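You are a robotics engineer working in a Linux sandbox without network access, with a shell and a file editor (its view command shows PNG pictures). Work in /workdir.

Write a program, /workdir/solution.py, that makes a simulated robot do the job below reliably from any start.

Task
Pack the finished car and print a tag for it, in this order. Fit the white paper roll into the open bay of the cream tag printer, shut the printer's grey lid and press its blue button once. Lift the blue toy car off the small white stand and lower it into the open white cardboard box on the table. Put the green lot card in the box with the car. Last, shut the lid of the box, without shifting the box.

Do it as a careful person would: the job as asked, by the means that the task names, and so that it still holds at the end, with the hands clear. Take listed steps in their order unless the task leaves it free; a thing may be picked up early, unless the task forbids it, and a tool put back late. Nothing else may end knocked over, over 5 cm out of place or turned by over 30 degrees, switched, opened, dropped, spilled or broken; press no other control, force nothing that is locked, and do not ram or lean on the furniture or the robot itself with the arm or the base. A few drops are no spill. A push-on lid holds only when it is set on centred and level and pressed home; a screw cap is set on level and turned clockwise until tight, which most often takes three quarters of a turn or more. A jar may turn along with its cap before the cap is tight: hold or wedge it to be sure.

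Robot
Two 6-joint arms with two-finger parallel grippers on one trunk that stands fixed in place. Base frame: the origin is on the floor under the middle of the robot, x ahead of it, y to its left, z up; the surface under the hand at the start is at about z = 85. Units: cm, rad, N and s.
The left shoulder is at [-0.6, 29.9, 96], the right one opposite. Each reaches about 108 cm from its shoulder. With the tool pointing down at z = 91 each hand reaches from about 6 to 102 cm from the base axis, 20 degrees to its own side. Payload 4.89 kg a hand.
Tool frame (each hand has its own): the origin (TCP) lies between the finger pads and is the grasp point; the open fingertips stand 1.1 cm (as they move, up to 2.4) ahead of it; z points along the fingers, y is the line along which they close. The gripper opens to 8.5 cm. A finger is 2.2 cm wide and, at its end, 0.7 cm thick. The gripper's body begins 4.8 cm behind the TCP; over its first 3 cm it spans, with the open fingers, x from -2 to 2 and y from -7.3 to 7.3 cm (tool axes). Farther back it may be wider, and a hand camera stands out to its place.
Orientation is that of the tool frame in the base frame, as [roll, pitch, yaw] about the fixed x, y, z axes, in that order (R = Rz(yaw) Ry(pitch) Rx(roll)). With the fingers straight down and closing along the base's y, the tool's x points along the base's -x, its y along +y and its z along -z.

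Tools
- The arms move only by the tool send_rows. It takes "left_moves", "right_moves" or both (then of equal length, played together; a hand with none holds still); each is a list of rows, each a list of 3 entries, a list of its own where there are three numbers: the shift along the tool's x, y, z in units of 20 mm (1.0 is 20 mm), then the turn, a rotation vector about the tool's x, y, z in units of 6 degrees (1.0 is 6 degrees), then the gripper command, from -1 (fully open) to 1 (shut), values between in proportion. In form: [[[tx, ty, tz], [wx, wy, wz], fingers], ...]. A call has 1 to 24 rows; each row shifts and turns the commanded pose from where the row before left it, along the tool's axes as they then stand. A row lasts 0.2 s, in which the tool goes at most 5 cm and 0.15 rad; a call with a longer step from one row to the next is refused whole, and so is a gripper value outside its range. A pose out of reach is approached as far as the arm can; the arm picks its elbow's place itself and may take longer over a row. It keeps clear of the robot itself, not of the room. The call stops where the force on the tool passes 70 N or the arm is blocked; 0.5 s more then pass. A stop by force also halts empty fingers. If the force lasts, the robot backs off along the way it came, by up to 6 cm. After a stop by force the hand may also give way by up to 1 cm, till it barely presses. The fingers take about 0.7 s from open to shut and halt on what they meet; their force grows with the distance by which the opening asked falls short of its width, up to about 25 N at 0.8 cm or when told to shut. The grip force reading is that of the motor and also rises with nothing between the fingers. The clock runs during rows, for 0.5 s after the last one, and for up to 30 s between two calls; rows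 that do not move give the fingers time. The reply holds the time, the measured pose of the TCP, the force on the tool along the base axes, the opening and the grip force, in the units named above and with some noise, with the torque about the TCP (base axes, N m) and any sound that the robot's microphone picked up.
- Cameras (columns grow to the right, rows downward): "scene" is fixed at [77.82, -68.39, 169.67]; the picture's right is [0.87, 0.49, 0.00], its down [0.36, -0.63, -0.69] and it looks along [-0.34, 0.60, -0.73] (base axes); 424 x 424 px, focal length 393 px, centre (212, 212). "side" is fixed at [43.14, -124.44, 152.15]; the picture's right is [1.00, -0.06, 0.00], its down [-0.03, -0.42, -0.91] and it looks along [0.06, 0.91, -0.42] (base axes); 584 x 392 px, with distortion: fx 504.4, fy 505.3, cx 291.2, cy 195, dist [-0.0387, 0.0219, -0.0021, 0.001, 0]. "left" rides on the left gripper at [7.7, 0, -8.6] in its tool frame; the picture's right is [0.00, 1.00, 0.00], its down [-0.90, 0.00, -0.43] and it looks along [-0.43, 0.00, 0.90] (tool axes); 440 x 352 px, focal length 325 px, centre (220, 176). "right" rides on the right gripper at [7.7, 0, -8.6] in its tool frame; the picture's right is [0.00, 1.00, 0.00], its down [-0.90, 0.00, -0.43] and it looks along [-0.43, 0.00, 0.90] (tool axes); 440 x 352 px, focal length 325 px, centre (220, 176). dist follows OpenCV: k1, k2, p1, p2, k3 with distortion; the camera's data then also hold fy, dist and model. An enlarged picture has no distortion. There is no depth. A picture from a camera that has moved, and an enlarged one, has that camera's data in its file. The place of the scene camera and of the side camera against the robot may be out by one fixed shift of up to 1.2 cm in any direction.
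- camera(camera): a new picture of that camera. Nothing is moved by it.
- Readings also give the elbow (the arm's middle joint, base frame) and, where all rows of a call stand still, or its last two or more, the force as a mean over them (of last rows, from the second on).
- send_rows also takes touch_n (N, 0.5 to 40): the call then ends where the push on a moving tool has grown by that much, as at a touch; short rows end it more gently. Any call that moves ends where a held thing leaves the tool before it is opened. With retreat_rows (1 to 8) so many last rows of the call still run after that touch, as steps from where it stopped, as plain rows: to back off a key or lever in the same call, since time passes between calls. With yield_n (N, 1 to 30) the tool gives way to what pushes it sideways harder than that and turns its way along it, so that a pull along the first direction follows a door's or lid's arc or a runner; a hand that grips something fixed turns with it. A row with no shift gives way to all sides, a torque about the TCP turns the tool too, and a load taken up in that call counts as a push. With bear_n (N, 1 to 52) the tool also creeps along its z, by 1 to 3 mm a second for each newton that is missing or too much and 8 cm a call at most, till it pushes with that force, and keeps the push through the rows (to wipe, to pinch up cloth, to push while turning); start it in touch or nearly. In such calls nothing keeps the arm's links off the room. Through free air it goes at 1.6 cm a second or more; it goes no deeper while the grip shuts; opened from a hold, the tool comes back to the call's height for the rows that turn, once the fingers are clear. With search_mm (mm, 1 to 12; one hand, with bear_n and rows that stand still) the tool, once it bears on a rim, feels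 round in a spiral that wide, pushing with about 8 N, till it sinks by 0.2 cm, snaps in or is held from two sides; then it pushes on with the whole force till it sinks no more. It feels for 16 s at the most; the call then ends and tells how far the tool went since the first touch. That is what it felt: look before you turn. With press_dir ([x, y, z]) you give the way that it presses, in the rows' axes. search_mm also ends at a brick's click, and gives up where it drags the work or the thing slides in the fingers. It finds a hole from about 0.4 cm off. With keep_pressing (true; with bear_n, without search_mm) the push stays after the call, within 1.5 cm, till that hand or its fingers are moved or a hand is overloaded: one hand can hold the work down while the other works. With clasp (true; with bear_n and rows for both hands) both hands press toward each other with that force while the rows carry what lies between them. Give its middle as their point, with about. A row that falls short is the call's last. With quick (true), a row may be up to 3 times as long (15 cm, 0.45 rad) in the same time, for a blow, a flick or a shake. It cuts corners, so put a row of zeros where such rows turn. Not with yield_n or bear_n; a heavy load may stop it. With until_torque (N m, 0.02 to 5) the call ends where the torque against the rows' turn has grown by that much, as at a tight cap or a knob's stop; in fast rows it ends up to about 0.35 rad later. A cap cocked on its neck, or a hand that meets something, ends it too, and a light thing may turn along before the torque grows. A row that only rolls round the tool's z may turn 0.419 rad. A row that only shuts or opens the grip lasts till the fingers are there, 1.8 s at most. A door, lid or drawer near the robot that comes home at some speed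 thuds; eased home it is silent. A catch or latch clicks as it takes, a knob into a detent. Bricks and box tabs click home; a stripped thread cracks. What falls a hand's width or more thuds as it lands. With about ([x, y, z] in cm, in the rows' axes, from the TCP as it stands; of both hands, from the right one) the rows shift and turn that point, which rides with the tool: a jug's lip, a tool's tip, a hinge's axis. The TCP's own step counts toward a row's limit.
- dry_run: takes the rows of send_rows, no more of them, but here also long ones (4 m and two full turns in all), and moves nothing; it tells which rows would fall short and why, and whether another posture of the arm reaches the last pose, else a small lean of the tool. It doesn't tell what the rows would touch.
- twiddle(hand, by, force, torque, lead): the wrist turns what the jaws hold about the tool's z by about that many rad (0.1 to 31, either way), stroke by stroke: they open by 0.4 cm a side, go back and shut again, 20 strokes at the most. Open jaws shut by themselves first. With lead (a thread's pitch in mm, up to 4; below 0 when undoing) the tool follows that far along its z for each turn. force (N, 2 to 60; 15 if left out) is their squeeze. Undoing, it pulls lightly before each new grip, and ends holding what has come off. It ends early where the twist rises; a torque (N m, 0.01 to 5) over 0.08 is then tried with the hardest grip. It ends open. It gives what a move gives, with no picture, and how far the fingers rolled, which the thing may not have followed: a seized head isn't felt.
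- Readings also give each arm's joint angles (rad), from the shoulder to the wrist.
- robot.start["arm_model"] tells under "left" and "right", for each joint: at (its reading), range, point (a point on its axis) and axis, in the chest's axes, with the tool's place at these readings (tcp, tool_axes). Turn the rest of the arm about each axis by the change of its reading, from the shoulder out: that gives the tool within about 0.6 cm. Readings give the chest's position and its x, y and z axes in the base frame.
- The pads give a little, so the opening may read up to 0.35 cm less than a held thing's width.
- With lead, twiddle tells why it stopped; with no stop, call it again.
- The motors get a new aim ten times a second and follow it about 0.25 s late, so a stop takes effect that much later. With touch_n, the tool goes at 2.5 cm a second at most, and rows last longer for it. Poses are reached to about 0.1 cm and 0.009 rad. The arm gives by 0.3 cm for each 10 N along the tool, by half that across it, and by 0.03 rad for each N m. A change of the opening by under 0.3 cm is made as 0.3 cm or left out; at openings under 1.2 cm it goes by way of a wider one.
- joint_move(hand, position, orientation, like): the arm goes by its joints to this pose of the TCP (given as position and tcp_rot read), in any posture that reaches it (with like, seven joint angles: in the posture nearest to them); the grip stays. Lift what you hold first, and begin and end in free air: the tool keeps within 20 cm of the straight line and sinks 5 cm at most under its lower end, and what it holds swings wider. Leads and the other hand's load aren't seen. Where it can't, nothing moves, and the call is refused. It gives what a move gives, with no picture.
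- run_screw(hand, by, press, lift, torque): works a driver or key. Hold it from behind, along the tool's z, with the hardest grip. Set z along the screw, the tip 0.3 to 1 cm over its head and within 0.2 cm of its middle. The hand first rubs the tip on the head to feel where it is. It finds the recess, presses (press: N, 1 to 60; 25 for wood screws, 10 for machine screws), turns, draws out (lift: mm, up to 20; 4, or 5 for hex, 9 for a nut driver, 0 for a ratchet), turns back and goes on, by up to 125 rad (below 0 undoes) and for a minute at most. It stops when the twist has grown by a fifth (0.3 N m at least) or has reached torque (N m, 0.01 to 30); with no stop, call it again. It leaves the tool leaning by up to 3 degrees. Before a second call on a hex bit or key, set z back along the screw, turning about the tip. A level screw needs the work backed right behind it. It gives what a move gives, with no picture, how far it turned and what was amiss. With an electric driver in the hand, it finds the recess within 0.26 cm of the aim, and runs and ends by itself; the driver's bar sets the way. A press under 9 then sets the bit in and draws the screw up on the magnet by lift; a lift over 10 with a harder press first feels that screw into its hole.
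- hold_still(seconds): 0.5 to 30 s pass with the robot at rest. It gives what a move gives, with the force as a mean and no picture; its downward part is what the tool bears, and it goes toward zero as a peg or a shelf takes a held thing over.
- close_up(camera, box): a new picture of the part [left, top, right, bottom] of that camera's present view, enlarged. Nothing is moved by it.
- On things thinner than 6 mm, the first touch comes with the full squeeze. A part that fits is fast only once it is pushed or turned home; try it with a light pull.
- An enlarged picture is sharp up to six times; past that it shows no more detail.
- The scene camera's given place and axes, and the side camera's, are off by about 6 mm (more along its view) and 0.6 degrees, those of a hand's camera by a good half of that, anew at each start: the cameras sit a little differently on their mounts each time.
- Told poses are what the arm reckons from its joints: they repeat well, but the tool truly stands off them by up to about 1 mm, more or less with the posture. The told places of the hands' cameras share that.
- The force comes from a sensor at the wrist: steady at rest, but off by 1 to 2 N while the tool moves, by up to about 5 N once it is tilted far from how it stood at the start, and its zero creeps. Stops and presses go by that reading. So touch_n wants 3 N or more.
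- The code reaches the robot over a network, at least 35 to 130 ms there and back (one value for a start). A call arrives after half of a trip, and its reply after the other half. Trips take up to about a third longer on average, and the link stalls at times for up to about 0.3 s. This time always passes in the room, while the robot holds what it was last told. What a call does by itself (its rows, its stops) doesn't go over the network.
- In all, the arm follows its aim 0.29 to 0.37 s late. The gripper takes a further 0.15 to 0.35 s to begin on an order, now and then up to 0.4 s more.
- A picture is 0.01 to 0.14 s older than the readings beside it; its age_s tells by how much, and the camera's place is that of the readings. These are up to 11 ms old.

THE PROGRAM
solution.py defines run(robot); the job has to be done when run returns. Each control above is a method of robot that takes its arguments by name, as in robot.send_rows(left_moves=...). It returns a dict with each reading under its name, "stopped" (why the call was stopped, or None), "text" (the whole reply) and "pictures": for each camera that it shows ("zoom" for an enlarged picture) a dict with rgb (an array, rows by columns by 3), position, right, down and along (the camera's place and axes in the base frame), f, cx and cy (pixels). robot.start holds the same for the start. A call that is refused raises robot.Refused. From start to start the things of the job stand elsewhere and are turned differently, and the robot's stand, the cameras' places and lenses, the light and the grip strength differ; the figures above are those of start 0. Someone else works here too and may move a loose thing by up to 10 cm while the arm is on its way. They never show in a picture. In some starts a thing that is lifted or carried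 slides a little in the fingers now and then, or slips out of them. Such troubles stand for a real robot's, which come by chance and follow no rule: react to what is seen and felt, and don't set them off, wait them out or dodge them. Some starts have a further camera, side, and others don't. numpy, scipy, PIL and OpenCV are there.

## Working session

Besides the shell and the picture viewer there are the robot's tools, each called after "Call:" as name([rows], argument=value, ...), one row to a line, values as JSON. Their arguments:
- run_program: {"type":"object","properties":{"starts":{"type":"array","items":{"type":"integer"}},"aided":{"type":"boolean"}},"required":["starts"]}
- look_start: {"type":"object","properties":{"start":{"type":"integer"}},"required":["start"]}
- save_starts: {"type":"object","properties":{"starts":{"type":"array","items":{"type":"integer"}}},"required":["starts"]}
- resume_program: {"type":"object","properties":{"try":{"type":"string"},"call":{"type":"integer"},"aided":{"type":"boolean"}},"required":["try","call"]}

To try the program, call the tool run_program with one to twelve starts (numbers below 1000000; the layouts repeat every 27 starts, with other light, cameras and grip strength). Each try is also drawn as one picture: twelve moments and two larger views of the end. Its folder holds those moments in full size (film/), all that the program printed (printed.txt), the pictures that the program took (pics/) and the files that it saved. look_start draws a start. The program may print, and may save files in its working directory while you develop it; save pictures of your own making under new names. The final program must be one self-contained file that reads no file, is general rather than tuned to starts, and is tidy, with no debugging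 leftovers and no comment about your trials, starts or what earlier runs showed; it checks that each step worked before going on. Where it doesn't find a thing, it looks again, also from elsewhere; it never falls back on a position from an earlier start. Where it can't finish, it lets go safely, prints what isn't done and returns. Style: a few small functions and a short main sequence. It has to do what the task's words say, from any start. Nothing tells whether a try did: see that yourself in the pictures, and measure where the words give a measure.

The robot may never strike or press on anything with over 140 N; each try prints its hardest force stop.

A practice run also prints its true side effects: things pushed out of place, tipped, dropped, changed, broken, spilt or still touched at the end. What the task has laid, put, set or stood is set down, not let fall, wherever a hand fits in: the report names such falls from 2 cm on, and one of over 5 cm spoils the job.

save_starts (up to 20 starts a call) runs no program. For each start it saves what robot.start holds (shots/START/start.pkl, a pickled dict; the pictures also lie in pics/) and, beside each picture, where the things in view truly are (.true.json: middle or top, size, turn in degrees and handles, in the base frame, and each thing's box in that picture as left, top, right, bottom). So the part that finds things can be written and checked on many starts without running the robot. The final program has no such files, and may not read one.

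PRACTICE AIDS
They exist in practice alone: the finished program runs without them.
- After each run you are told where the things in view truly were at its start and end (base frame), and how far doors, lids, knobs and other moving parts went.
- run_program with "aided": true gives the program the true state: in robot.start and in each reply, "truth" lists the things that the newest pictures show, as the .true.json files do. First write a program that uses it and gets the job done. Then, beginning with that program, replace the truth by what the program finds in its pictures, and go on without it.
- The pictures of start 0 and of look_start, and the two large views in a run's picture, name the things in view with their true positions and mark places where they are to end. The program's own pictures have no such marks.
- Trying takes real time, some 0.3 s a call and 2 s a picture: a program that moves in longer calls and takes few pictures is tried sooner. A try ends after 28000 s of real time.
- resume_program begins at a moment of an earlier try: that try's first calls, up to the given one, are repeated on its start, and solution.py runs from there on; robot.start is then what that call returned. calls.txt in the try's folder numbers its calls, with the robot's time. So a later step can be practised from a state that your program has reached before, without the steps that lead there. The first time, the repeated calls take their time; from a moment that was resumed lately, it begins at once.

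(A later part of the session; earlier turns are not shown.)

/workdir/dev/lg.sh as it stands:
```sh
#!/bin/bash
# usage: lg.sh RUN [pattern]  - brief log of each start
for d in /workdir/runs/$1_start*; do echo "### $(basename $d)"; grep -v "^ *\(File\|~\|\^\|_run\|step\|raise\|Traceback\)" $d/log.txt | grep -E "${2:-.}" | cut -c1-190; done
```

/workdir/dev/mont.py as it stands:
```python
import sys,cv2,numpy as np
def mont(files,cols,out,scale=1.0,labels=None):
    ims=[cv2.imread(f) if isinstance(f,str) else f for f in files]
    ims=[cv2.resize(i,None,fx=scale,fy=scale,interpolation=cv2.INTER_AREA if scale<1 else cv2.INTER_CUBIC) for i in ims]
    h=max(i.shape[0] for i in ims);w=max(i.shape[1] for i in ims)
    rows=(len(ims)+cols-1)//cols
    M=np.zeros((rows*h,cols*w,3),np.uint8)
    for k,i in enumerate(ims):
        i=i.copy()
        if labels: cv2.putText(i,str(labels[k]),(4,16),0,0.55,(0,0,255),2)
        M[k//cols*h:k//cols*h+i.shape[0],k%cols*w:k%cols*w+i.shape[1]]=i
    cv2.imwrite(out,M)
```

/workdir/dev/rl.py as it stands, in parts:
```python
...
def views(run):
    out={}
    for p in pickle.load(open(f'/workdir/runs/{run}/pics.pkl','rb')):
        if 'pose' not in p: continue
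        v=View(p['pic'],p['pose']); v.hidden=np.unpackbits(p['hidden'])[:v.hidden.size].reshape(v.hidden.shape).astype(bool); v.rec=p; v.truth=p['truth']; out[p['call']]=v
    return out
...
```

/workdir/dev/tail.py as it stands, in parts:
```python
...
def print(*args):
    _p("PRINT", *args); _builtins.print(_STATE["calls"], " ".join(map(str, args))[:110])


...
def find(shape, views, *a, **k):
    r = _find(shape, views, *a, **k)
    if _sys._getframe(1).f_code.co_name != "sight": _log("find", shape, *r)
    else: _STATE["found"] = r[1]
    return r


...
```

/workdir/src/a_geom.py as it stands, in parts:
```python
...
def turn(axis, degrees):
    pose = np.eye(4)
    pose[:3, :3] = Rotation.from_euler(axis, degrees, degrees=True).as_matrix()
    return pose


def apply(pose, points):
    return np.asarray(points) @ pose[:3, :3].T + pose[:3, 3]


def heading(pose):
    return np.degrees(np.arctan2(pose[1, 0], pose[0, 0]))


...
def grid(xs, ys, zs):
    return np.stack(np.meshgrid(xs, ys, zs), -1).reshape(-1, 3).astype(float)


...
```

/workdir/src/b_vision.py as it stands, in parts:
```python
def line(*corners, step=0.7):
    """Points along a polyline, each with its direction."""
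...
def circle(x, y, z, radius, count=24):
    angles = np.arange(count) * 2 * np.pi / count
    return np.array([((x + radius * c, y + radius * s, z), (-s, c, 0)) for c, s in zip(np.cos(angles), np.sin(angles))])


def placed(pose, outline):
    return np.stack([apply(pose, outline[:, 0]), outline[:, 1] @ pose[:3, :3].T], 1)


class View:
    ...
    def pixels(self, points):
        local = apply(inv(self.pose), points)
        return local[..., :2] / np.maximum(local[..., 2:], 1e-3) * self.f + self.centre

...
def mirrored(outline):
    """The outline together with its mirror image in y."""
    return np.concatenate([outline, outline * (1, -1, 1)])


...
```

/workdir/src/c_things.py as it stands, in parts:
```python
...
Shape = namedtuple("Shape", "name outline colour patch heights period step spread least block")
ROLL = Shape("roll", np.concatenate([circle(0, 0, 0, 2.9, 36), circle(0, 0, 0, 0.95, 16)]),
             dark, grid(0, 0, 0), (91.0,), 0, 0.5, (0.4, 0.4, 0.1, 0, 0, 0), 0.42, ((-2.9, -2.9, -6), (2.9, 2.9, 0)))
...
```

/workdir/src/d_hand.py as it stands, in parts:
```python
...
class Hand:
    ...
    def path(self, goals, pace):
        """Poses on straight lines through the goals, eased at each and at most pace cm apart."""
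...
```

Call:
run_program(starts=[1,2,3,4,10,11], aided=true)

```text
start 1: the program ran to its end; ended at 185 s after 96 calls; force stops 0; side effects: tag roll was dropped, not set down; picture: runs/022_start1/film.png
truly, at the start (base frame, cm): tag roll middle [36.9, -9.1, 88.0], turned 146.0 degrees; printer lid middle [89.1, -25.5, 98.4], turned to 80.0 degrees (shut 0.0, open 105.0); print button middle [77.5, -28.9, 93.5], slid to -0.0 (shut 0.0, open 0.3); toy car middle [58.7, 34.2, 91.5], turned -35.0 degrees; toy box middle [37.0, 11.1, 89.3], turned -1.0 degrees; lot card middle [38.9, -37.0, 91.7], turned -90.0 degrees; box lid middle [37.1, 17.7, 99.8], turned to 100.0 degrees (shut 0.0, open 150.0); direction switch middle [61.5, -11.5, 103.9], slid to -0.5 (shut -0.5, open 0.5); bonnet screw middle [56.8, 31.5, 92.3], turned -35.0 degrees; front left wheel middle [58.9, 28.1, 89.7], turned to 0.0 degrees (shut 0.0, open 360.0); front right wheel middle [52.9, 32.3, 89.7], turned to 0.0 degrees (shut 0.0, open 360.0); car roof middle [56.0, 16.4, 85.3], turned -80.0 degrees; car roof middle [59.7, 35.6, 94.1], turned -35.0 degrees; start button middle [61.9, 6.5, 88.7], slid to -0.0 (shut 0.0, open 0.3); roof screw middle [60.1, 36.2, 94.2], turned -35.0 degrees; cordless screwdriver middle [63.5, -11.5, 97.5], turned -90.0 degrees
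truly, at the end (base frame, cm): tag roll middle [76.7, -21.2, 96.4], turned -163.0 degrees; printer roll bay top [84.4, -25.5, 86.4], turned -90.0 degrees; printer lid middle [89.1, -25.5, 98.4], turned to 80.0 degrees (shut 0.0, open 105.0); print button middle [77.5, -28.9, 93.5], slid to -0.0 (shut 0.0, open 0.3); toy car middle [58.7, 34.2, 91.5], turned -35.0 degrees; toy box middle [37.0, 11.1, 89.3], turned -1.0 degrees; lot card middle [38.9, -37.0, 91.7], turned -90.0 degrees; box lid middle [37.1, 17.7, 99.8], turned to 100.0 degrees (shut 0.0, open 150.0); direction switch middle [61.5, -11.5, 103.9], slid to -0.5 (shut -0.5, open 0.5); cordless screwdriver middle [63.5, -11.5, 97.5], turned -90.0 degrees; tag printer middle [79.8, -25.5, 89.2], turned -90.0 degrees; rubber stamp middle [82.0, -40.0, 88.9], turned 0.0 degrees; charging dock cord middle [83.3, -14.2, 85.5]; spare wheel middle [59.3, -23.1, 86.0], turned -58.0 degrees; spare wheel middle [59.1, -27.2, 86.0], turned -71.0 degrees; lamp switch middle [101.9, -20.0, 96.0], turned to -12.0 degrees (shut -12.0, open 12.0)
truly, parts that move: printer lid turns from 0 (shut) to 105 (open) degrees: 80 at the start, 80 to 80 on the way, 80 at the end; print button slides from 0 (shut) to 3 (open) mm: -0 at the start, -0 to -0 on the way, -0 at the end; box lid turns from 0 (shut) to 150 (open) degrees: 100 at the start, 100 to 100 on the way, 100 at the end; direction switch slides from -5 (shut) to 5 (open) mm: -5 at the start, -5 to -5 on the way, -5 at the end; front left wheel turns from 0 (shut) to 360 (open) degrees: 0 at the start, 0 to 0 on the way, 0 at the end; front right wheel turns from 0 (shut) to 360 (open) degrees: 0 at the start, 0 to 0 on the way, 0 at the end; start button slides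 from 0 (shut) to 3 (open) mm: -0 at the start, -0 to -0 on the way, -0 at the end; rear right wheel turns from 0 (shut) to 360 (open) degrees: 0 at the start, 0 to 0 on the way, 0 at the end

start 2: the program ran to its end; ended at 17 s after 10 calls; force stops 0; side effects: none; picture: runs/022_start2/film.png
truly, at the start (base frame, cm): tag roll middle [45.8, -23.6, 88.0], turned -66.0 degrees; printer lid middle [94.1, -30.5, 98.4], turned to 80.0 degrees (shut 0.0, open 105.0); print button middle [82.5, -33.9, 93.5], slid to -0.0 (shut 0.0, open 0.3); toy car middle [63.7, 29.2, 91.5], turned -35.0 degrees; toy box middle [41.8, -1.9, 89.3], turned 177.0 degrees; lot card middle [44.0, -42.0, 91.7], turned -90.0 degrees; box lid middle [41.5, -8.5, 99.8], turned to 100.0 degrees (shut 0.0, open 150.0); tape measure middle [44.0, -42.0, 88.3], turned -90.0 degrees; cordless screwdriver middle [68.5, -16.5, 97.5], turned -90.0 degrees; spare wheel middle [60.7, -30.3, 86.0], turned -47.0 degrees; spare wheel middle [60.8, -26.5, 86.0], turned -82.0 degrees; parts tray middle [62.5, -29.5, 86.8], turned -88.0 degrees; spare wheel middle [64.1, -32.2, 86.0], turned -71.0 degrees; front right wheel middle [57.9, 27.3, 89.7], turned to 0.0 degrees (shut 0.0, open 360.0); spare wheel middle [64.3, -28.1, 86.0], turned -58.0 degrees; car roof middle [61.0, 11.5, 85.3], turned -80.0 degrees
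truly, at the end (base frame, cm): tag roll middle [39.3, -29.5, 88.0], turned -59.0 degrees; printer lid middle [94.1, -30.5, 98.4], turned to 80.0 degrees (shut 0.0, open 105.0); print button middle [82.5, -33.9, 93.5], slid to -0.0 (shut 0.0, open 0.3); toy car middle [63.7, 29.2, 91.5], turned -35.0 degrees; toy box middle [41.8, -1.9, 89.3], turned 177.0 degrees; lot card middle [44.0, -42.0, 91.7], turned -90.0 degrees; box lid middle [41.5, -8.5, 99.8], turned to 100.0 degrees (shut 0.0, open 150.0); spare screw middle [58.0, -15.6, 85.8], turned -130.0 degrees; parts tray middle [58.2, -15.0, 86.2], turned -92.0 degrees; spare wheel middle [60.8, -26.5, 86.0], turned -82.0 degrees; spare screw middle [58.0, -13.8, 85.9], turned -55.0 degrees; spare screw middle [57.0, -12.6, 85.8], turned 10.0 degrees; spare wheel middle [60.7, -30.3, 86.0], turned -47.0 degrees; spare screw middle [59.4, -13.8, 85.8], turned 15.0 degrees; spare screw middle [58.9, -12.5, 85.8], turned -70.0 degrees; tape measure middle [44.0, -42.0, 88.3], turned -90.0 degrees
truly, parts that move: printer lid turns from 0 (shut) to 105 (open) degrees: 80 at the start, 80 to 80 on the way, 80 at the end; print button slides from 0 (shut) to 3 (open) mm: -0 at the start, -0 to -0 on the way, -0 at the end; box lid turns from 0 (shut) to 150 (open) degrees: 100 at the start, 100 to 100 on the way, 100 at the end; front right wheel turns from 0 (shut) to 360 (open) degrees: 0 at the start, 0 to 0 on the way, 0 at the end; rear right wheel turns from 0 (shut) to 360 (open) degrees: 0 at the start, 0 to 0 on the way, 0 at the end; bench scale tare button slides from 0 (shut) to 2 (open) mm: -0 at the start, -0 to -0 on the way, -0 at the end
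EXC 10 <run_path>.Mishap: the roll is no longer in sight

start 3: the program ran to its end; ended at 172 s after 97 calls; force stops 0; side effects: tag roll was dropped, not set down; picture: runs/022_start3/film.png
truly, at the start (base frame, cm): tag roll middle [47.9, -18.2, 88.0], turned 16.0 degrees; printer lid middle [89.1, -20.5, 98.4], turned to 80.0 degrees (shut 0.0, open 105.0); print button middle [77.5, -23.9, 93.5], slid to -0.0 (shut 0.0, open 0.3); toy car middle [58.7, 39.2, 91.5], turned -35.0 degrees; toy box middle [38.6, 8.6, 89.3], turned -14.0 degrees; lot card middle [38.9, -32.0, 91.7], turned -90.0 degrees; box lid middle [40.2, 15.0, 99.8], turned to 100.0 degrees (shut 0.0, open 150.0); direction switch middle [61.5, -6.5, 103.9], slid to -0.5 (shut -0.5, open 0.5); cordless screwdriver middle [63.5, -6.5, 97.5], turned -90.0 degrees; start button middle [61.9, 11.5, 88.7], slid to -0.0 (shut 0.0, open 0.3); bonnet screw middle [56.8, 36.5, 92.3], turned -35.0 degrees; stop button middle [61.9, 5.5, 88.7], slid to -0.0 (shut 0.0, open 0.3); car roof middle [56.0, 21.4, 85.3], turned -80.0 degrees; tape measure middle [39.0, -32.0, 88.3], turned -90.0 degrees; front left wheel middle [58.9, 33.1, 89.7], turned to 0.0 degrees (shut 0.0, open 360.0); front right wheel middle [52.9, 37.3, 89.7], turned to 0.0 degrees (shut 0.0, open 360.0)
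truly, at the end (base frame, cm): tag roll middle [41.5, -28.6, 87.8], turned -164.0 degrees; printer lid middle [89.1, -20.5, 98.4], turned to 80.0 degrees (shut 0.0, open 105.0); print button middle [77.5, -23.9, 93.5], slid to -0.0 (shut 0.0, open 0.3); toy car middle [58.7, 39.2, 91.5], turned -35.0 degrees; toy box middle [38.6, 8.6, 89.3], turned -14.0 degrees; lot card middle [38.0, -32.1, 91.7], turned -84.0 degrees; box lid middle [40.2, 15.0, 99.8], turned to 100.0 degrees (shut 0.0, open 150.0); tape measure middle [37.9, -32.3, 88.3], turned -74.0 degrees; spare wheel middle [57.7, -19.9, 86.0], turned -39.0 degrees; spare wheel middle [60.7, -21.6, 86.0], turned -64.0 degrees; spare wheel middle [57.2, -16.1, 86.0], turned -74.0 degrees; parts tray middle [59.6, -18.6, 86.8], turned -77.0 degrees; direction switch middle [61.5, -6.5, 103.9], slid to -0.5 (shut -0.5, open 0.5); spare wheel middle [61.0, -17.1, 86.0], turned -48.0 degrees; bench scale middle [63.5, -43.5, 85.9], turned -90.0 degrees; car roof middle [59.7, 40.6, 94.1], turned -35.0 degrees
truly, parts that move: printer lid turns from 0 (shut) to 105 (open) degrees: 80 at the start, 80 to 80 on the way, 80 at the end; print button slides from 0 (shut) to 3 (open) mm: -0 at the start, -0 to -0 on the way, -0 at the end; box lid turns from 0 (shut) to 150 (open) degrees: 100 at the start, 100 to 100 on the way, 100 at the end; direction switch slides from -5 (shut) to 5 (open) mm: -5 at the start, -5 to -5 on the way, -5 at the end; start button slides from 0 (shut) to 3 (open) mm: -0 at the start, -0 to -0 on the way, -0 at the end; stop button slides from 0 (shut) to 3 (open) mm: -0 at the start, -0 to -0 on the way, -0 at the end; front left wheel turns from 0 (shut) to 360 (open) degrees: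 0 at the start, 0 to 0 on the way, 0 at the end; front right wheel turns from 0 (shut) to 360 (open) degrees: 0 at the start, 0 to 0 on the way, 0 at the end

start 4: the program ran to its end; ended at 177 s after 97 calls; force stops 0; side effects: none; picture: runs/022_start4/film.png
truly, at the start (base frame, cm): tag roll middle [46.9, -21.1, 88.0], turned 140.0 degrees; printer lid middle [89.1, -25.5, 98.4], turned to 80.0 degrees (shut 0.0, open 105.0); print button middle [77.5, -28.9, 93.5], slid to -0.0 (shut 0.0, open 0.3); toy car middle [58.7, 34.2, 91.5], turned -35.0 degrees; toy box middle [48.0, 3.7, 89.3], turned 171.0 degrees; lot card middle [39.0, -37.0, 91.7], turned -90.0 degrees; box lid middle [46.9, -2.8, 99.8], turned to 100.0 degrees (shut 0.0, open 150.0); cordless screwdriver middle [63.5, -11.5, 97.5], turned -90.0 degrees; tape measure middle [39.0, -37.0, 88.3], turned -90.0 degrees; spare wheel middle [59.1, -27.2, 86.0], turned -71.0 degrees; spare wheel middle [55.7, -25.3, 86.0], turned -47.0 degrees; parts tray middle [57.5, -24.5, 86.8], turned -88.0 degrees; spare wheel middle [59.3, -23.1, 86.0], turned -58.0 degrees; spare wheel middle [55.8, -21.5, 86.0], turned -82.0 degrees; bench scale tare button middle [54.9, -54.0, 86.9], slid to -0.0 (shut 0.0, open 0.2); bench scale middle [63.5, -48.5, 85.9], turned -90.0 degrees
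truly, at the end (base frame, cm): tag roll middle [66.9, -26.6, 87.8], turned 0.0 degrees; printer lid middle [89.1, -25.5, 98.4], turned to 80.4 degrees (shut 0.0, open 105.0); print button middle [77.5, -28.9, 93.5], slid to -0.0 (shut 0.0, open 0.3); toy car middle [58.7, 34.2, 91.5], turned -35.0 degrees; toy box middle [48.0, 3.7, 89.3], turned 171.0 degrees; lot card middle [39.0, -37.0, 91.7], turned -90.0 degrees; box lid middle [46.9, -2.8, 99.8], turned to 100.0 degrees (shut 0.0, open 150.0); cordless screwdriver middle [63.5, -11.5, 97.5], turned -90.0 degrees; spare wheel middle [57.8, -27.3, 86.0], turned -75.0 degrees; spare wheel middle [58.2, -23.2, 86.0], turned -62.0 degrees; parts tray middle [56.3, -24.5, 86.8], turned -92.0 degrees; spare wheel middle [54.5, -25.2, 86.0], turned -50.0 degrees; tag printer middle [79.9, -25.5, 89.2], turned -90.0 degrees; spare wheel middle [54.8, -21.4, 86.0], turned -86.0 degrees; rubber stamp middle [82.0, -40.0, 88.9], turned 0.0 degrees; bench scale middle [63.5, -48.5, 85.9], turned -90.0 degrees
truly, parts that move: printer lid turns from 0 (shut) to 105 (open) degrees: 80 at the start, 80 to 80.4 on the way, 80.4 at the end; print button slides from 0 (shut) to 3 (open) mm: -0 at the start, -0 to -0 on the way, -0 at the end; box lid turns from 0 (shut) to 150 (open) degrees: 100 at the start, 100 to 100 on the way, 100 at the end; bench scale tare button slides from 0 (shut) to 2 (open) mm: -0 at the start, -0 to -0 on the way, -0 at the end; rear right wheel turns from 0 (shut) to 360 (open) degrees: 0 at the start, 0 to 0 on the way, 0 at the end; front right wheel turns from 0 (shut) to 360 (open) degrees: 0 at the start, 0 to 0 on the way, 0 at the end; rear left wheel turns from 0 (shut) to 360 (open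) degrees: 0 at the start, 0 to 0 on the way, 0 at the end; front left wheel turns from 0 (shut) to 360 (open) degrees: 0 at the start, 0 to 0 on the way, 0 at the end

start 10: the program ran to its end; ended at 168 s after 97 calls; force stops 0; side effects: none; picture: runs/022_start10/film.png
truly, at the start (base frame, cm): tag roll middle [41.0, -30.2, 88.0], turned -112.0 degrees; printer roll bay top [89.4, -30.5, 86.4], turned -90.0 degrees; printer lid middle [94.1, -30.5, 98.4], turned to 80.0 degrees (shut 0.0, open 105.0); print button middle [82.5, -33.9, 93.5], slid to -0.0 (shut 0.0, open 0.3); toy car middle [63.7, 29.2, 91.5], turned -35.0 degrees; toy box middle [41.4, 2.6, 89.3], turned 1.0 degrees; lot card middle [43.9, -42.0, 91.7], turned -90.0 degrees; box lid middle [41.3, 9.2, 99.8], turned to 100.0 degrees (shut 0.0, open 150.0); direction switch middle [66.5, -16.5, 103.9], slid to -0.5 (shut -0.5, open 0.5); tape measure middle [44.0, -42.0, 88.3], turned -90.0 degrees; cordless screwdriver middle [68.5, -16.5, 97.5], turned -90.0 degrees; spare wheel middle [60.7, -30.3, 86.0], turned -47.0 degrees; parts tray middle [62.5, -29.5, 86.8], turned -88.0 degrees; spare wheel middle [64.1, -32.2, 86.0], turned -71.0 degrees; spare wheel middle [60.8, -26.5, 86.0], turned -82.0 degrees; spare wheel middle [64.3, -28.1, 86.0], turned -58.0 degrees
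truly, at the end (base frame, cm): tag roll middle [48.0, -29.2, 87.9], turned -179.0 degrees; printer roll bay top [89.4, -30.5, 86.4], turned -90.0 degrees; printer lid middle [94.1, -30.5, 98.4], turned to 80.0 degrees (shut 0.0, open 105.0); print button middle [82.5, -33.9, 93.5], slid to -0.0 (shut 0.0, open 0.3); toy car middle [63.7, 29.2, 91.5], turned -35.0 degrees; toy box middle [41.4, 2.6, 89.3], turned 1.0 degrees; lot card middle [43.9, -42.0, 91.7], turned -90.0 degrees; box lid middle [41.3, 9.2, 99.8], turned to 100.0 degrees (shut 0.0, open 150.0); tape measure middle [44.0, -42.0, 88.3], turned -90.0 degrees; direction switch middle [66.5, -16.5, 103.9], slid to -0.5 (shut -0.5, open 0.5); spare wheel middle [60.7, -30.3, 86.0], turned -47.0 degrees; spare wheel middle [60.8, -26.5, 86.0], turned -82.0 degrees; parts tray middle [62.5, -29.5, 86.8], turned -88.0 degrees; spare wheel middle [64.1, -32.2, 86.0], turned -71.0 degrees; spare wheel middle [64.3, -28.1, 86.0], turned -58.0 degrees; cordless screwdriver middle [68.5, -16.5, 97.5], turned -90.0 degrees
truly, parts that move: printer lid turns from 0 (shut) to 105 (open) degrees: 80 at the start, 80 to 80 on the way, 80 at the end; print button slides from 0 (shut) to 3 (open) mm: -0 at the start, -0 to -0 on the way, -0 at the end; box lid turns from 0 (shut) to 150 (open) degrees: 100 at the start, 100 to 100 on the way, 100 at the end; direction switch slides from -5 (shut) to 5 (open) mm: -5 at the start, -5 to -5 on the way, -5 at the end; rear right wheel turns from 0 (shut) to 360 (open) degrees: 0 at the start, 0 to 0 on the way, 0 at the end; bench scale tare button slides from 0 (shut) to 2 (open) mm: -0 at the start, -0 to -0 on the way, -0 at the end; front right wheel turns from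 0 (shut) to 360 (open) degrees: 0 at the start, 0 to 0 on the way, 0 at the end; front left wheel turns from 0 (shut) to 360 (open) degrees: 0 at the start, 0 to 0 on the way, 0 at the end

start 11: the program ran to its end; ended at 174 s after 96 calls; force stops 0; side effects: tag roll was dropped, not set down; picture: runs/022_start11/film.png
truly, at the start (base frame, cm): tag roll middle [42.8, -9.8, 88.0], turned -116.0 degrees; printer lid middle [89.1, -25.5, 98.4], turned to 80.0 degrees (shut 0.0, open 105.0); print button middle [77.5, -28.9, 93.5], slid to -0.0 (shut 0.0, open 0.3); toy car middle [58.7, 34.2, 91.5], turned -35.0 degrees; toy box middle [39.7, 12.4, 89.3], turned 125.0 degrees; lot card middle [39.0, -37.0, 91.7], turned -90.0 degrees; box lid middle [34.3, 8.7, 99.8], turned to 100.0 degrees (shut 0.0, open 150.0); direction switch middle [61.6, -11.5, 103.9], slid to -0.5 (shut -0.5, open 0.5); tape measure middle [39.0, -37.0, 88.3], turned -90.0 degrees; cordless screwdriver middle [63.5, -11.5, 97.5], turned -90.0 degrees; spare wheel middle [55.7, -25.3, 86.0], turned -47.0 degrees; parts tray middle [57.5, -24.5, 86.8], turned -88.0 degrees; spare wheel middle [59.1, -27.2, 86.0], turned -71.0 degrees; spare wheel middle [55.8, -21.5, 86.0], turned -82.0 degrees; spare wheel middle [59.3, -23.1, 86.0], turned -58.0 degrees; bench scale tare button middle [54.9, -54.0, 86.9], slid to -0.0 (shut 0.0, open 0.2)
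truly, at the end (base frame, cm): tag roll middle [57.3, -22.1, 89.6], turned 83.0 degrees; printer lid middle [89.1, -25.5, 98.4], turned to 80.0 degrees (shut 0.0, open 105.0); print button middle [77.5, -28.9, 93.5], slid to -0.0 (shut 0.0, open 0.3); toy car middle [58.7, 34.2, 91.5], turned -35.0 degrees; toy box middle [39.7, 12.4, 89.3], turned 125.0 degrees; lot card middle [39.0, -37.0, 91.7], turned -90.0 degrees; box lid middle [34.3, 8.7, 99.8], turned to 100.0 degrees (shut 0.0, open 150.0); cordless screwdriver middle [63.5, -11.5, 97.5], turned -90.0 degrees; spare wheel middle [55.7, -25.3, 86.0], turned -47.0 degrees; parts tray middle [57.5, -24.5, 86.8], turned -88.0 degrees; spare wheel middle [59.1, -27.2, 86.0], turned -71.0 degrees; spare wheel middle [55.8, -21.5, 86.0], turned -82.0 degrees; spare wheel middle [59.4, -22.9, 86.0], turned -57.0 degrees; spare screw middle [53.0, -10.6, 85.8], turned -130.0 degrees; parts tray middle [53.2, -10.0, 86.2], turned -92.0 degrees; spare screw middle [54.4, -8.8, 85.8], turned 15.0 degrees
truly, parts that move: printer lid turns from 0 (shut) to 105 (open) degrees: 80 at the start, 80 to 80 on the way, 80 at the end; print button slides from 0 (shut) to 3 (open) mm: -0 at the start, -0 to -0 on the way, -0 at the end; box lid turns from 0 (shut) to 150 (open) degrees: 100 at the start, 100 to 100 on the way, 100 at the end; direction switch slides from -5 (shut) to 5 (open) mm: -5 at the start, -5 to -5 on the way, -5 at the end; bench scale tare button slides from 0 (shut) to 2 (open) mm: -0 at the start, -0 to -0 on the way, -0 at the end; rear right wheel turns from 0 (shut) to 360 (open) degrees: 0 at the start, 0 to 0 on the way, 0 at the end; front right wheel turns from 0 (shut) to 360 (open)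 degrees: 0 at the start, 0 to 0 on the way, 0 at the end; start button slides from 0 (shut) to 3 (open) mm: -0 at the start, -0 to -0 on the way, -0 at the end
```

```bash
cd /workdir && dev/lg.sh 022 "drop at|FINAL|TRUTH tag" | cut -c1-230; cat > dev/t8.py <<'E'
import sys; sys.path.insert(0,'/workdir/dev')
from rl import *
ims=[];labs=[]
for s in (1,3,4,10,11):
    V=views(f'022_start{s}'); ks=sorted(V)
    last=V[ks[-1]]; c=np.array(last.truth['tag roll']['centre'])
    cand=[k for k in ks[-20:] if (lambda u:(30<u[0]<410 and 30<u[1]<320 and not V[k].hidden[int(u[1]),int(u[0])]))(V[k].pixels(c))]
    pick=cand[:3]+cand[-4:][::2]
    for k in (pick+pick)[:5]:
        v=V[k]; u=v.pixels(c).astype(int); im=v.rec['pic']['rgb'][...,::-1]
        im=cv2.copyMakeBorder(im,60,60,60,60,0)[u[1]:u[1]+120,u[0]:u[0]+120]
        ims.append(cv2.resize(im,None,fx=2,fy=2,interpolation=cv2.INTER_CUBIC)); labs.append(f'{s}:{k}')
mont(ims,5,'/workdir/view/m1.png',1.0,labels=labs)
E
python3 dev/t8.py
```

```text
### 022_start1
[25] drop at 20 26 [ 77.   -25.89 116.47]
[26] t=61.3 TRUTH tag roll [76.7, -21.2, 96.4] by 42.4 yaw -163.0 tilt 180 now None
[84] FINAL {'name': 'tag roll', 'centre': [76.7, -21.2, 96.4], 'size': [5.8, 5.8, 6.0], 'yaw': -163.0, 'tilt': 180, 'foot_top_z': [93.4, 99.4]}
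### 022_start10
[26] drop at 1 26 [ 47.98 -29.96 100.9 ]
[27] t=54.1 TRUTH tag roll [48.0, -29.2, 87.9] by 7.1 yaw -179.0 tilt 90 now None
[85] FINAL {'name': 'tag roll', 'centre': [48.0, -29.2, 87.9], 'size': [5.8, 5.8, 6.0], 'yaw': -179.0, 'tilt': 90, 'foot_top_z': [84.2, 91.6]}
### 022_start11
[25] drop at 13 26 [ 56.5  -28.76 116.33]
[26] t=56.8 TRUTH tag roll [57.3, -22.1, 89.6] by 19.1 yaw 83.0 tilt 180 now None
[84] FINAL {'name': 'tag roll', 'centre': [57.3, -22.1, 89.6], 'size': [5.8, 5.8, 6.0], 'yaw': 83.0, 'tilt': 180, 'foot_top_z': [86.6, 92.6]}
### 022_start2
[9] t=17.2 TRUTH tag roll [39.3, -29.5, 88.0] by 8.8 yaw -59.0 tilt 0 now None
### 022_start3
[26] drop at 11 26 [ 51.37 -28.96 116.36]
[27] t=58.1 TRUTH tag roll [41.5, -28.6, 87.8] by 12.2 yaw -164.0 tilt 90 now None
[85] FINAL {'name': 'tag roll', 'centre': [41.5, -28.6, 87.8], 'size': [5.8, 5.8, 6.0], 'yaw': -164.0, 'tilt': 90, 'foot_top_z': [84.2, 91.4]}
### 022_start4
[26] drop at 18 25 [ 74.71 -26.22 116.46]
[27] t=59.7 TRUTH tag roll [63.4, -26.5, 87.9] by 17.4 yaw -1.0 tilt 90 now None
[28] t=63.3 TRUTH tag roll [66.9, -26.6, 87.8] by 3.5 yaw 0.0 tilt 90 now None
[85] FINAL {'name': 'tag roll', 'centre': [66.9, -26.6, 87.8], 'size': [5.8, 5.8, 6.0], 'yaw': 0.0, 'tilt': 90, 'foot_top_z': [84.2, 91.4]}
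```

View /workdir/view/m1.png

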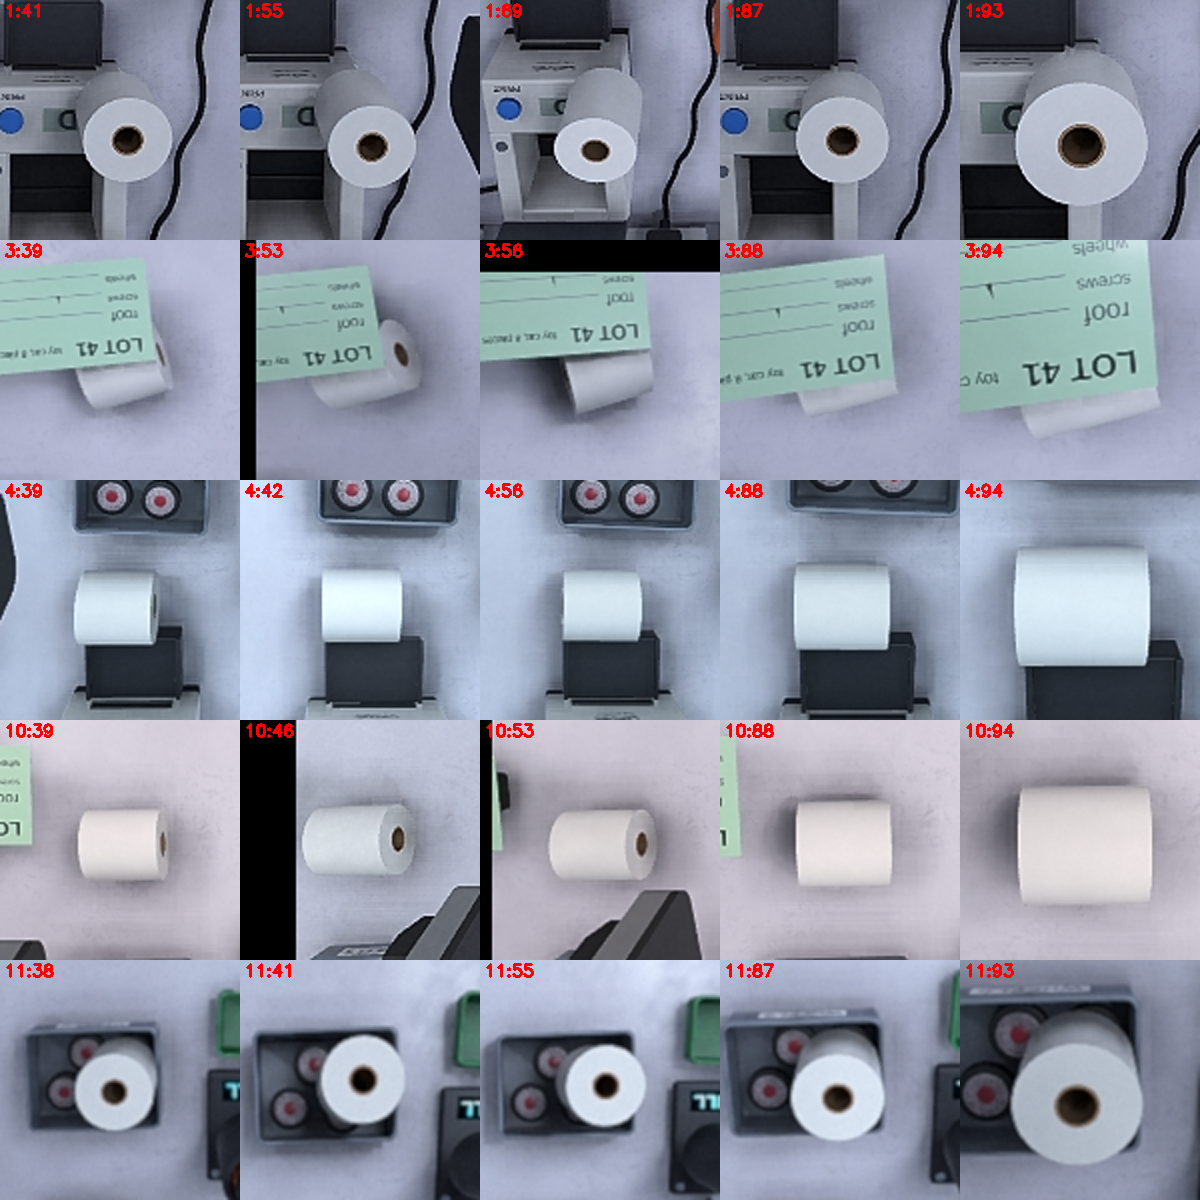

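```bash
cd /workdir && cat > dev/t9.py <<'E'
import sys,time; sys.path.insert(0,'/workdir/dev')
from rl import *
def bright(r,g,b): return (r>1.03)&(g>1.03)&(b>0.98)
side=turn("y",90)
arc=np.concatenate([circle(0,0,z,2.9,36) for z in (-3,3)]); arc=placed(side,arc); arc=arc[arc[:,0,2]>0.5]
OUT=np.concatenate([arc,mirrored(line((-3,2.9,0),(3,2.9,0),step=0.35))])
LY=Shape("lying",OUT,bright,grid((-2,0,2),(-1,1),2.7),(87.9,89.6,96.3),180,0.8,(0.5,0.5,0.4,0,0,4),0.4,None)
RO=ROLL._replace(heights=(91.0,92.7,99.4))
for s in (1,3,4,10,11):
    V=views(f'022_start{s}'); ks=sorted(V); last=V[ks[-1]]; c=np.array(last.truth['tag roll']['centre'])
    print('start',s,c,last.truth['tag roll']['tilt'],last.truth['tag roll']['yaw'])
    if s in (4,10):
        for k in ks[-20:]:
            v=V[k]; u=v.pixels(c+(0,0,2.9)).astype(int)
            if 0<u[0]<440 and 0<u[1]<352 and not v.hidden[u[1],u[0]]: print('   ',k,v.rgb[u[1],u[0]], 'bright share',bright(*np.moveaxis(v.rgb,-1,0)).mean().round(3))
    for g in [ks[-20+4*i:][:4] for i in range(4)]+[[k] for k in ks[-4:]]:
        vs=[V[k] for k in g]; out=[]
        for S in RO,LY:
            t=time.time(); p,q=find(S,vs) if len(g)>1 else find(S,vs,c[:2],13)
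            mid=None if p is None else apply(p,(0,0,-3 if S is RO else 0))
            out.append(f"{S.name} q {q:.2f} err {None if p is None else mid-c} yaw {0 if p is None else heading(p):.0f} {time.time()-t:.1f}s")
        print('  ',g[0],*out)
E
python3 dev/t9.py
```

```text
start 1 [ 76.7 -21.2  96.4] 180 -163.0
   31 roll q 0.84 err [ 0.18 -0.03 -0.01] yaw 0 0.4s lying q 0.44 err [-44.29 -19.07 -10.44] yaw 90 0.6s
   45 roll q 0.83 err [ 0.09 -0.09  0.19] yaw 0 0.3s lying q 0.43 err [-42.86  46.9   -1.97] yaw 179 0.5s
   59 roll q 0.83 err [-0.23  0.02  0.43] yaw 0 0.4s lying q 0.43 err [ 0.92 -0.21 -0.69] yaw 170 0.5s
   73 roll q 0.82 err [ 0.1  -0.05  0.12] yaw 0 0.3s lying q 0.48 err [-46.26  45.19  -1.02] yaw 90 0.5s
   87 roll q 0.83 err [ 0.1  -0.    0.15] yaw 0 0.1s lying q 0.34 err [ 0.32 -0.19 -2.04] yaw 101 0.1s
   90 roll q 0.85 err [0.12 0.11 0.17] yaw 0 0.1s lying q 0.36 err [-0.04 -1.08  2.42] yaw 79 0.1s
   93 roll q 0.87 err [ 0.05 -0.01  0.12] yaw 0 0.1s lying q 0.34 err [-1.29 -0.46  2.69] yaw 17 0.1s
   96 roll q 0.83 err [0.1  0.17 0.  ] yaw 0 0.1s lying q 0.31 err [  1.2    7.27 -13.16] yaw 10 0.1s
start 3 [ 41.5 -28.6  87.8] 90 -164.0
   32 roll q 0.35 err [20.16 30.96  9.29] yaw 0 0.3s lying q 0.41 err [-10.15  -7.5    0.87] yaw 94 0.6s
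   46 roll q 0.34 err [39.04  6.75  7.51] yaw 0 0.3s lying q 0.33 err [-8.32 56.78  8.54] yaw 89 0.5s
   60 roll q 0.36 err [43.89 16.58  9.83] yaw 0 0.4s lying q 0.35 err [-9.77 89.12  1.46] yaw 89 0.5s
   74 roll q 0.37 err [39.3  36.06  1.66] yaw 0 0.3s lying q 0.26 err [-9.87 54.59  8.9 ] yaw 90 0.5s
   88 roll q 0.37 err [9.11 9.96 7.49] yaw 0 0.1s lying q 0.24 err [-11.12   6.8    9.74] yaw 91 0.1s
   91 roll q 0.40 err [11.08  1.74  6.62] yaw 0 0.1s lying q 0.53 err [-4.11 -7.15  8.28] yaw 96 0.1s
   94 roll q 0.36 err [10.75  6.64  3.17] yaw 0 0.1s lying q 0.28 err [-10.32  10.91   1.67] yaw 90 0.1s
   97 roll q 0.26 err [7.4  2.59 8.35] yaw 0 0.1s lying q 0.43 err [-10.43  -1.58   1.43] yaw 94 0.1s
start 4 [ 66.9 -26.6  87.8] 90 0.0
    39 [1.07 1.06 1.01] bright share 0.062
    42 [1.11 1.11 1.01] bright share 0.085
    56 [1.07 1.06 1.01] bright share 0.069
    67 [1.07 1.06 1.01] bright share 0.071
    70 [1.13 1.13 1.06] bright share 0.087
    84 [1.07 1.06 1.01] bright share 0.05
    88 [1.12 1.11 1.05] bright share 0.082
    91 [1.12 1.1  1.02] bright share 0.063
    94 [1.14 1.13 1.08] bright share 0.089
    97 [1.12 1.12 1.05] bright share 0.087
   32 roll q 0.35 err [16.82  0.42  7.24] yaw 0 0.4s lying q 0.54 err [-34.79 -16.99  -5.57] yaw 90 0.6s
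   46 roll q 0.36 err [ 7.1  32.36 -0.41] yaw 0 0.3s lying q 0.52 err [ 0.17 -0.29  1.11] yaw 90 0.5s
   60 roll q 0.38 err [21.39 18.59  7.72] yaw 0 0.4s lying q 0.44 err [-34.1  -29.09  -2.55] yaw 90 0.5s
   74 roll q 0.36 err [10.   36.56  8.7 ] yaw 0 0.3s lying q 0.36 err [-29.51  73.64   7.75] yaw 90 0.5s
   88 roll q 0.29 err [-11.39   2.69   3.15] yaw 0 0.1s lying q 0.48 err [ 0.08 -0.05  1.1 ] yaw 89 0.1s
   91 roll q 0.34 err [-10.87   6.63   7.84] yaw 0 0.1s lying q 0.53 err [0.4  0.18 0.07] yaw 89 0.1s
   94 roll q 0.28 err [-11.    -0.36   0.01] yaw 0 0.1s lying q 0.44 err [-0.3  -0.15  1.85] yaw 90 0.1s
   97 roll q 0.33 err [-9.08  3.45 -0.05] yaw 0 0.1s lying q 0.81 err [0.31 0.14 0.04] yaw 88 0.1s
start 10 [ 48.  -29.2  87.9] 90 -179.0
    39 [1.12 1.11 1.06] bright share 0.06
    42 [1.18 1.18 1.11] bright share 0.077
    46 [0.99 0.98 0.92] bright share 0.096
    53 [1.05 1.05 0.99] bright share 0.053
    56 [1.11 1.12 1.06] bright share 0.075
    67 [1.14 1.13 1.06] bright share 0.079
    70 [1.17 1.16 1.09] bright share 0.077
    74 [1.08 1.08 1.03] bright share 0.112
    84 [1.14 1.13 1.07] bright share 0.076
    88 [1.12 1.12 1.05] bright share 0.062
    91 [1.1  1.1  1.05] bright share 0.078
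    94 [1.06 1.06 1.01] bright share 0.064
    97 [1.09 1.08 1.03] bright share 0.069
   32 roll q 0.39 err [38.89 -0.52  8.33] yaw 0 0.3s lying q 0.63 err [ 0.27  0.14 -0.52] yaw 90 0.6s
   46 roll q 0.30 err [15.98  9.67  6.23] yaw 0 0.3s lying q 0.37 err [-9.97 90.14  0.3 ] yaw 90 0.5s
   60 roll q 0.39 err [-21.94   9.74   6.83] yaw 0 0.4s lying q 0.62 err [ 0.28  0.19 -0.07] yaw 91 0.5s
   74 roll q 0.34 err [12.13 -1.04  7.08] yaw 0 0.3s lying q 0.46 err [ 0.23  0.13 -0.35] yaw 90 0.3s
   88 roll q 0.33 err [12.68 -2.37 -1.69] yaw 0 0.1s lying q 0.69 err [-0.03  0.16  0.68] yaw 92 0.1s
   91 roll q 0.36 err [5.21 6.26 7.46] yaw 0 0.1s lying q 0.66 err [ 0.16  0.44 -0.67] yaw 91 0.1s
   94 roll q 0.34 err [10.83 -0.61  1.06] yaw 0 0.1s lying q 0.58 err [0.08 0.12 0.46] yaw 91 0.1s
   97 roll q 0.32 err [7.33 9.22 2.37] yaw 0 0.1s lying q 0.73 err [ 0.03  0.24 -0.32] yaw 92 0.1s
start 11 [ 57.3 -22.1  89.6] 180 83.0
   31 roll q 0.70 err [-0.   -0.27  0.12] yaw 0 0.4s lying q 0.37 err [-24.51  69.1   -1.85] yaw 90 0.6s
   45 roll q 0.72 err [ 0.   -0.46  1.01] yaw 0 0.3s lying q 0.37 err [-0.06  0.    0.74] yaw 18 0.6s
   59 roll q 0.74 err [ 0.04 -0.26 -0.02] yaw 0 0.4s lying q 0.35 err [-24.65  83.21  -1.55] yaw 90 0.6s
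   73 roll q 0.65 err [ 0.04 -0.21 -0.57] yaw 0 0.3s lying q 0.35 err [ 0.13 -0.17 -0.51] yaw 159 0.5s
   87 roll q 0.78 err [-0.12 -0.23  0.5 ] yaw 0 0.1s lying q 0.44 err [ 0.82  0.01 -1.85] yaw 1 0.1s
   90 roll q 0.73 err [ 0.1  -0.26  0.39] yaw 0 0.1s lying q 0.33 err [-0.43 -1.51  3.14] yaw 71 0.1s
   93 roll q 0.79 err [-0.01 -0.14  0.2 ] yaw 0 0.1s lying q 0.35 err [ 0.42 -0.01 -0.94] yaw 9 0.1s
   96 roll q 0.75 err [ 0.05 -0.14  0.31] yaw 0 0.1s lying q 0.31 err [-0.06  1.08 -0.8 ] yaw 28 0.1s
```

```bash
cd /workdir && cat > dev/t9.py <<'E'
import sys,time; sys.path.insert(0,'/workdir/dev')
from rl import *
def paper(r,g,b): return (g>0.97)&(r>1.035*b)&(abs(r-g)<0.04)
side=turn("y",90)
arc=np.concatenate([circle(0,0,z,2.9,40) for z in (-3,3)]); arc=placed(side,arc); arc=arc[arc[:,0,2]>0.9]
OUT=np.concatenate([arc,mirrored(line((-3,2.9,0),(3,2.9,0),step=0.45))])
LY=Shape("lying",OUT,paper,grid((-2,0,2),(-1,1),2.7),(87.9,89.6,96.3),180,0.6,(0.5,0.5,0.4,0,0,4),0.4,None)
for s in (1,3,4,10,11):
    V=views(f'022_start{s}'); ks=sorted(V); last=V[ks[-1]]; c=np.array(last.truth['tag roll']['centre'])
    print('start',s,c,last.truth['tag roll']['tilt'],last.truth['tag roll']['yaw'])
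    for g in [ks[-20+4*i:][:4] for i in range(4)]+[[k] for k in ks[-4:]]:
        vs=[V[k] for k in g]; out=[]
        for S in LY,:
            t=time.time(); p,q=find(S,vs) if len(g)>1 else find(S,vs,c[:2],13)
            mid=None if p is None else p[:3,3]
            out.append(f"q {q:.2f} err {None if p is None else mid-c} yaw {0 if p is None else heading(p):.0f}")
        print('  ',g[0],*out,end=' |')
    print()
E
python3 dev/t9.py
```

```text
start 1 [ 76.7 -21.2  96.4] 180 -163.0
   31 q 0.35 err [-0.25 -0.41 -0.7 ] yaw 121 |   45 q 0.43 err [ 1.07  0.8  -1.61] yaw -177 |   59 q 0.44 err [ 0.96 -0.2  -0.76] yaw -9 |   73 q 0.34 err [ 1.7  0.1 -2.5] yaw 168 |   87 q 0.39 err [ 0.27 -0.18 -1.92] yaw 101 |   90 q 0.40 err [ 0.43  1.93 -1.58] yaw 6 |   93 q 0.38 err [ 0.02 -0.2  -1.44] yaw 102 |   96 q 0.33 err [-0.25  0.36 -0.93] yaw 112 |
start 3 [ 41.5 -28.6  87.8] 90 -164.0
   32 q 0.38 err [33.5   5.13 11.65] yaw 90 |   46 q 0.28 err [-9.38 61.58  1.1 ] yaw 98 |   60 q 0.52 err [30.97 11.03  9.73] yaw 88 |   74 q 0.31 err [40.84 11.04  0.72] yaw 90 |   88 q 0.34 err [0.02 0.35 0.7 ] yaw 99 |   91 q 0.34 err [-10.53  -0.25   3.62] yaw 98 |   94 q 0.29 err [-0.04  0.28  0.68] yaw 101 |   97 q 0.35 err [-3.93 -4.11  6.65] yaw 6 |
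start 4 [ 66.9 -26.6  87.8] 90 0.0
   32 q 0.68 err [ 0.41 -0.11  0.28] yaw 90 |   46 q 0.56 err [ 0.17 -0.3   1.11] yaw 90 |   60 q 0.42 err [-0.55 -0.29  2.46] yaw 90 |   74 q 0.32 err [-29.38  73.21   8.08] yaw 90 |   88 q 0.71 err [ 0.08 -0.05  1.1 ] yaw 89 |   91 q 0.79 err [0.36 0.1  0.28] yaw 89 |   94 q 0.53 err [0.16 0.01 0.19] yaw 90 |   97 q 0.84 err [0.28 0.1  0.17] yaw 89 |
start 10 [ 48.  -29.2  87.9] 90 -179.0
   32 q 0.66 err [ 0.28  0.14 -0.51] yaw 90 |   46 q 0.54 err [ 0.31  0.19 -0.05] yaw 90 |   60 q 0.67 err [ 0.26  0.2  -0.04] yaw 91 |   74 q 0.50 err [ 0.23  0.13 -0.34] yaw 90 |   88 q 0.74 err [-0.02  0.16  0.63] yaw 92 |   91 q 0.68 err [ 0.16  0.36 -0.43] yaw 90 |   94 q 0.71 err [0.08 0.12 0.45] yaw 91 |   97 q 0.75 err [ 0.11  0.2  -0.18] yaw 90 |
start 11 [ 57.3 -22.1  89.6] 180 83.0
   31 q 0.36 err [-0.18 -0.02  0.95] yaw 1 |   45 q 0.41 err [-0.21 -0.1   1.27] yaw 20 |   59 q 0.38 err [ 0.35 -0.24 -1.2 ] yaw 16 |   73 q 0.37 err [ 0.17 -0.21 -0.59] yaw 161 |   87 q 0.44 err [ 0.86  0.02 -1.93] yaw 2 |   90 q 0.41 err [ 0.7   0.37 -1.74] yaw 51 |   93 q 0.42 err [ 0.45  0.02 -1.03] yaw 8 |   96 q 0.37 err [ 0.37  0.24 -1.81] yaw 157 |
```

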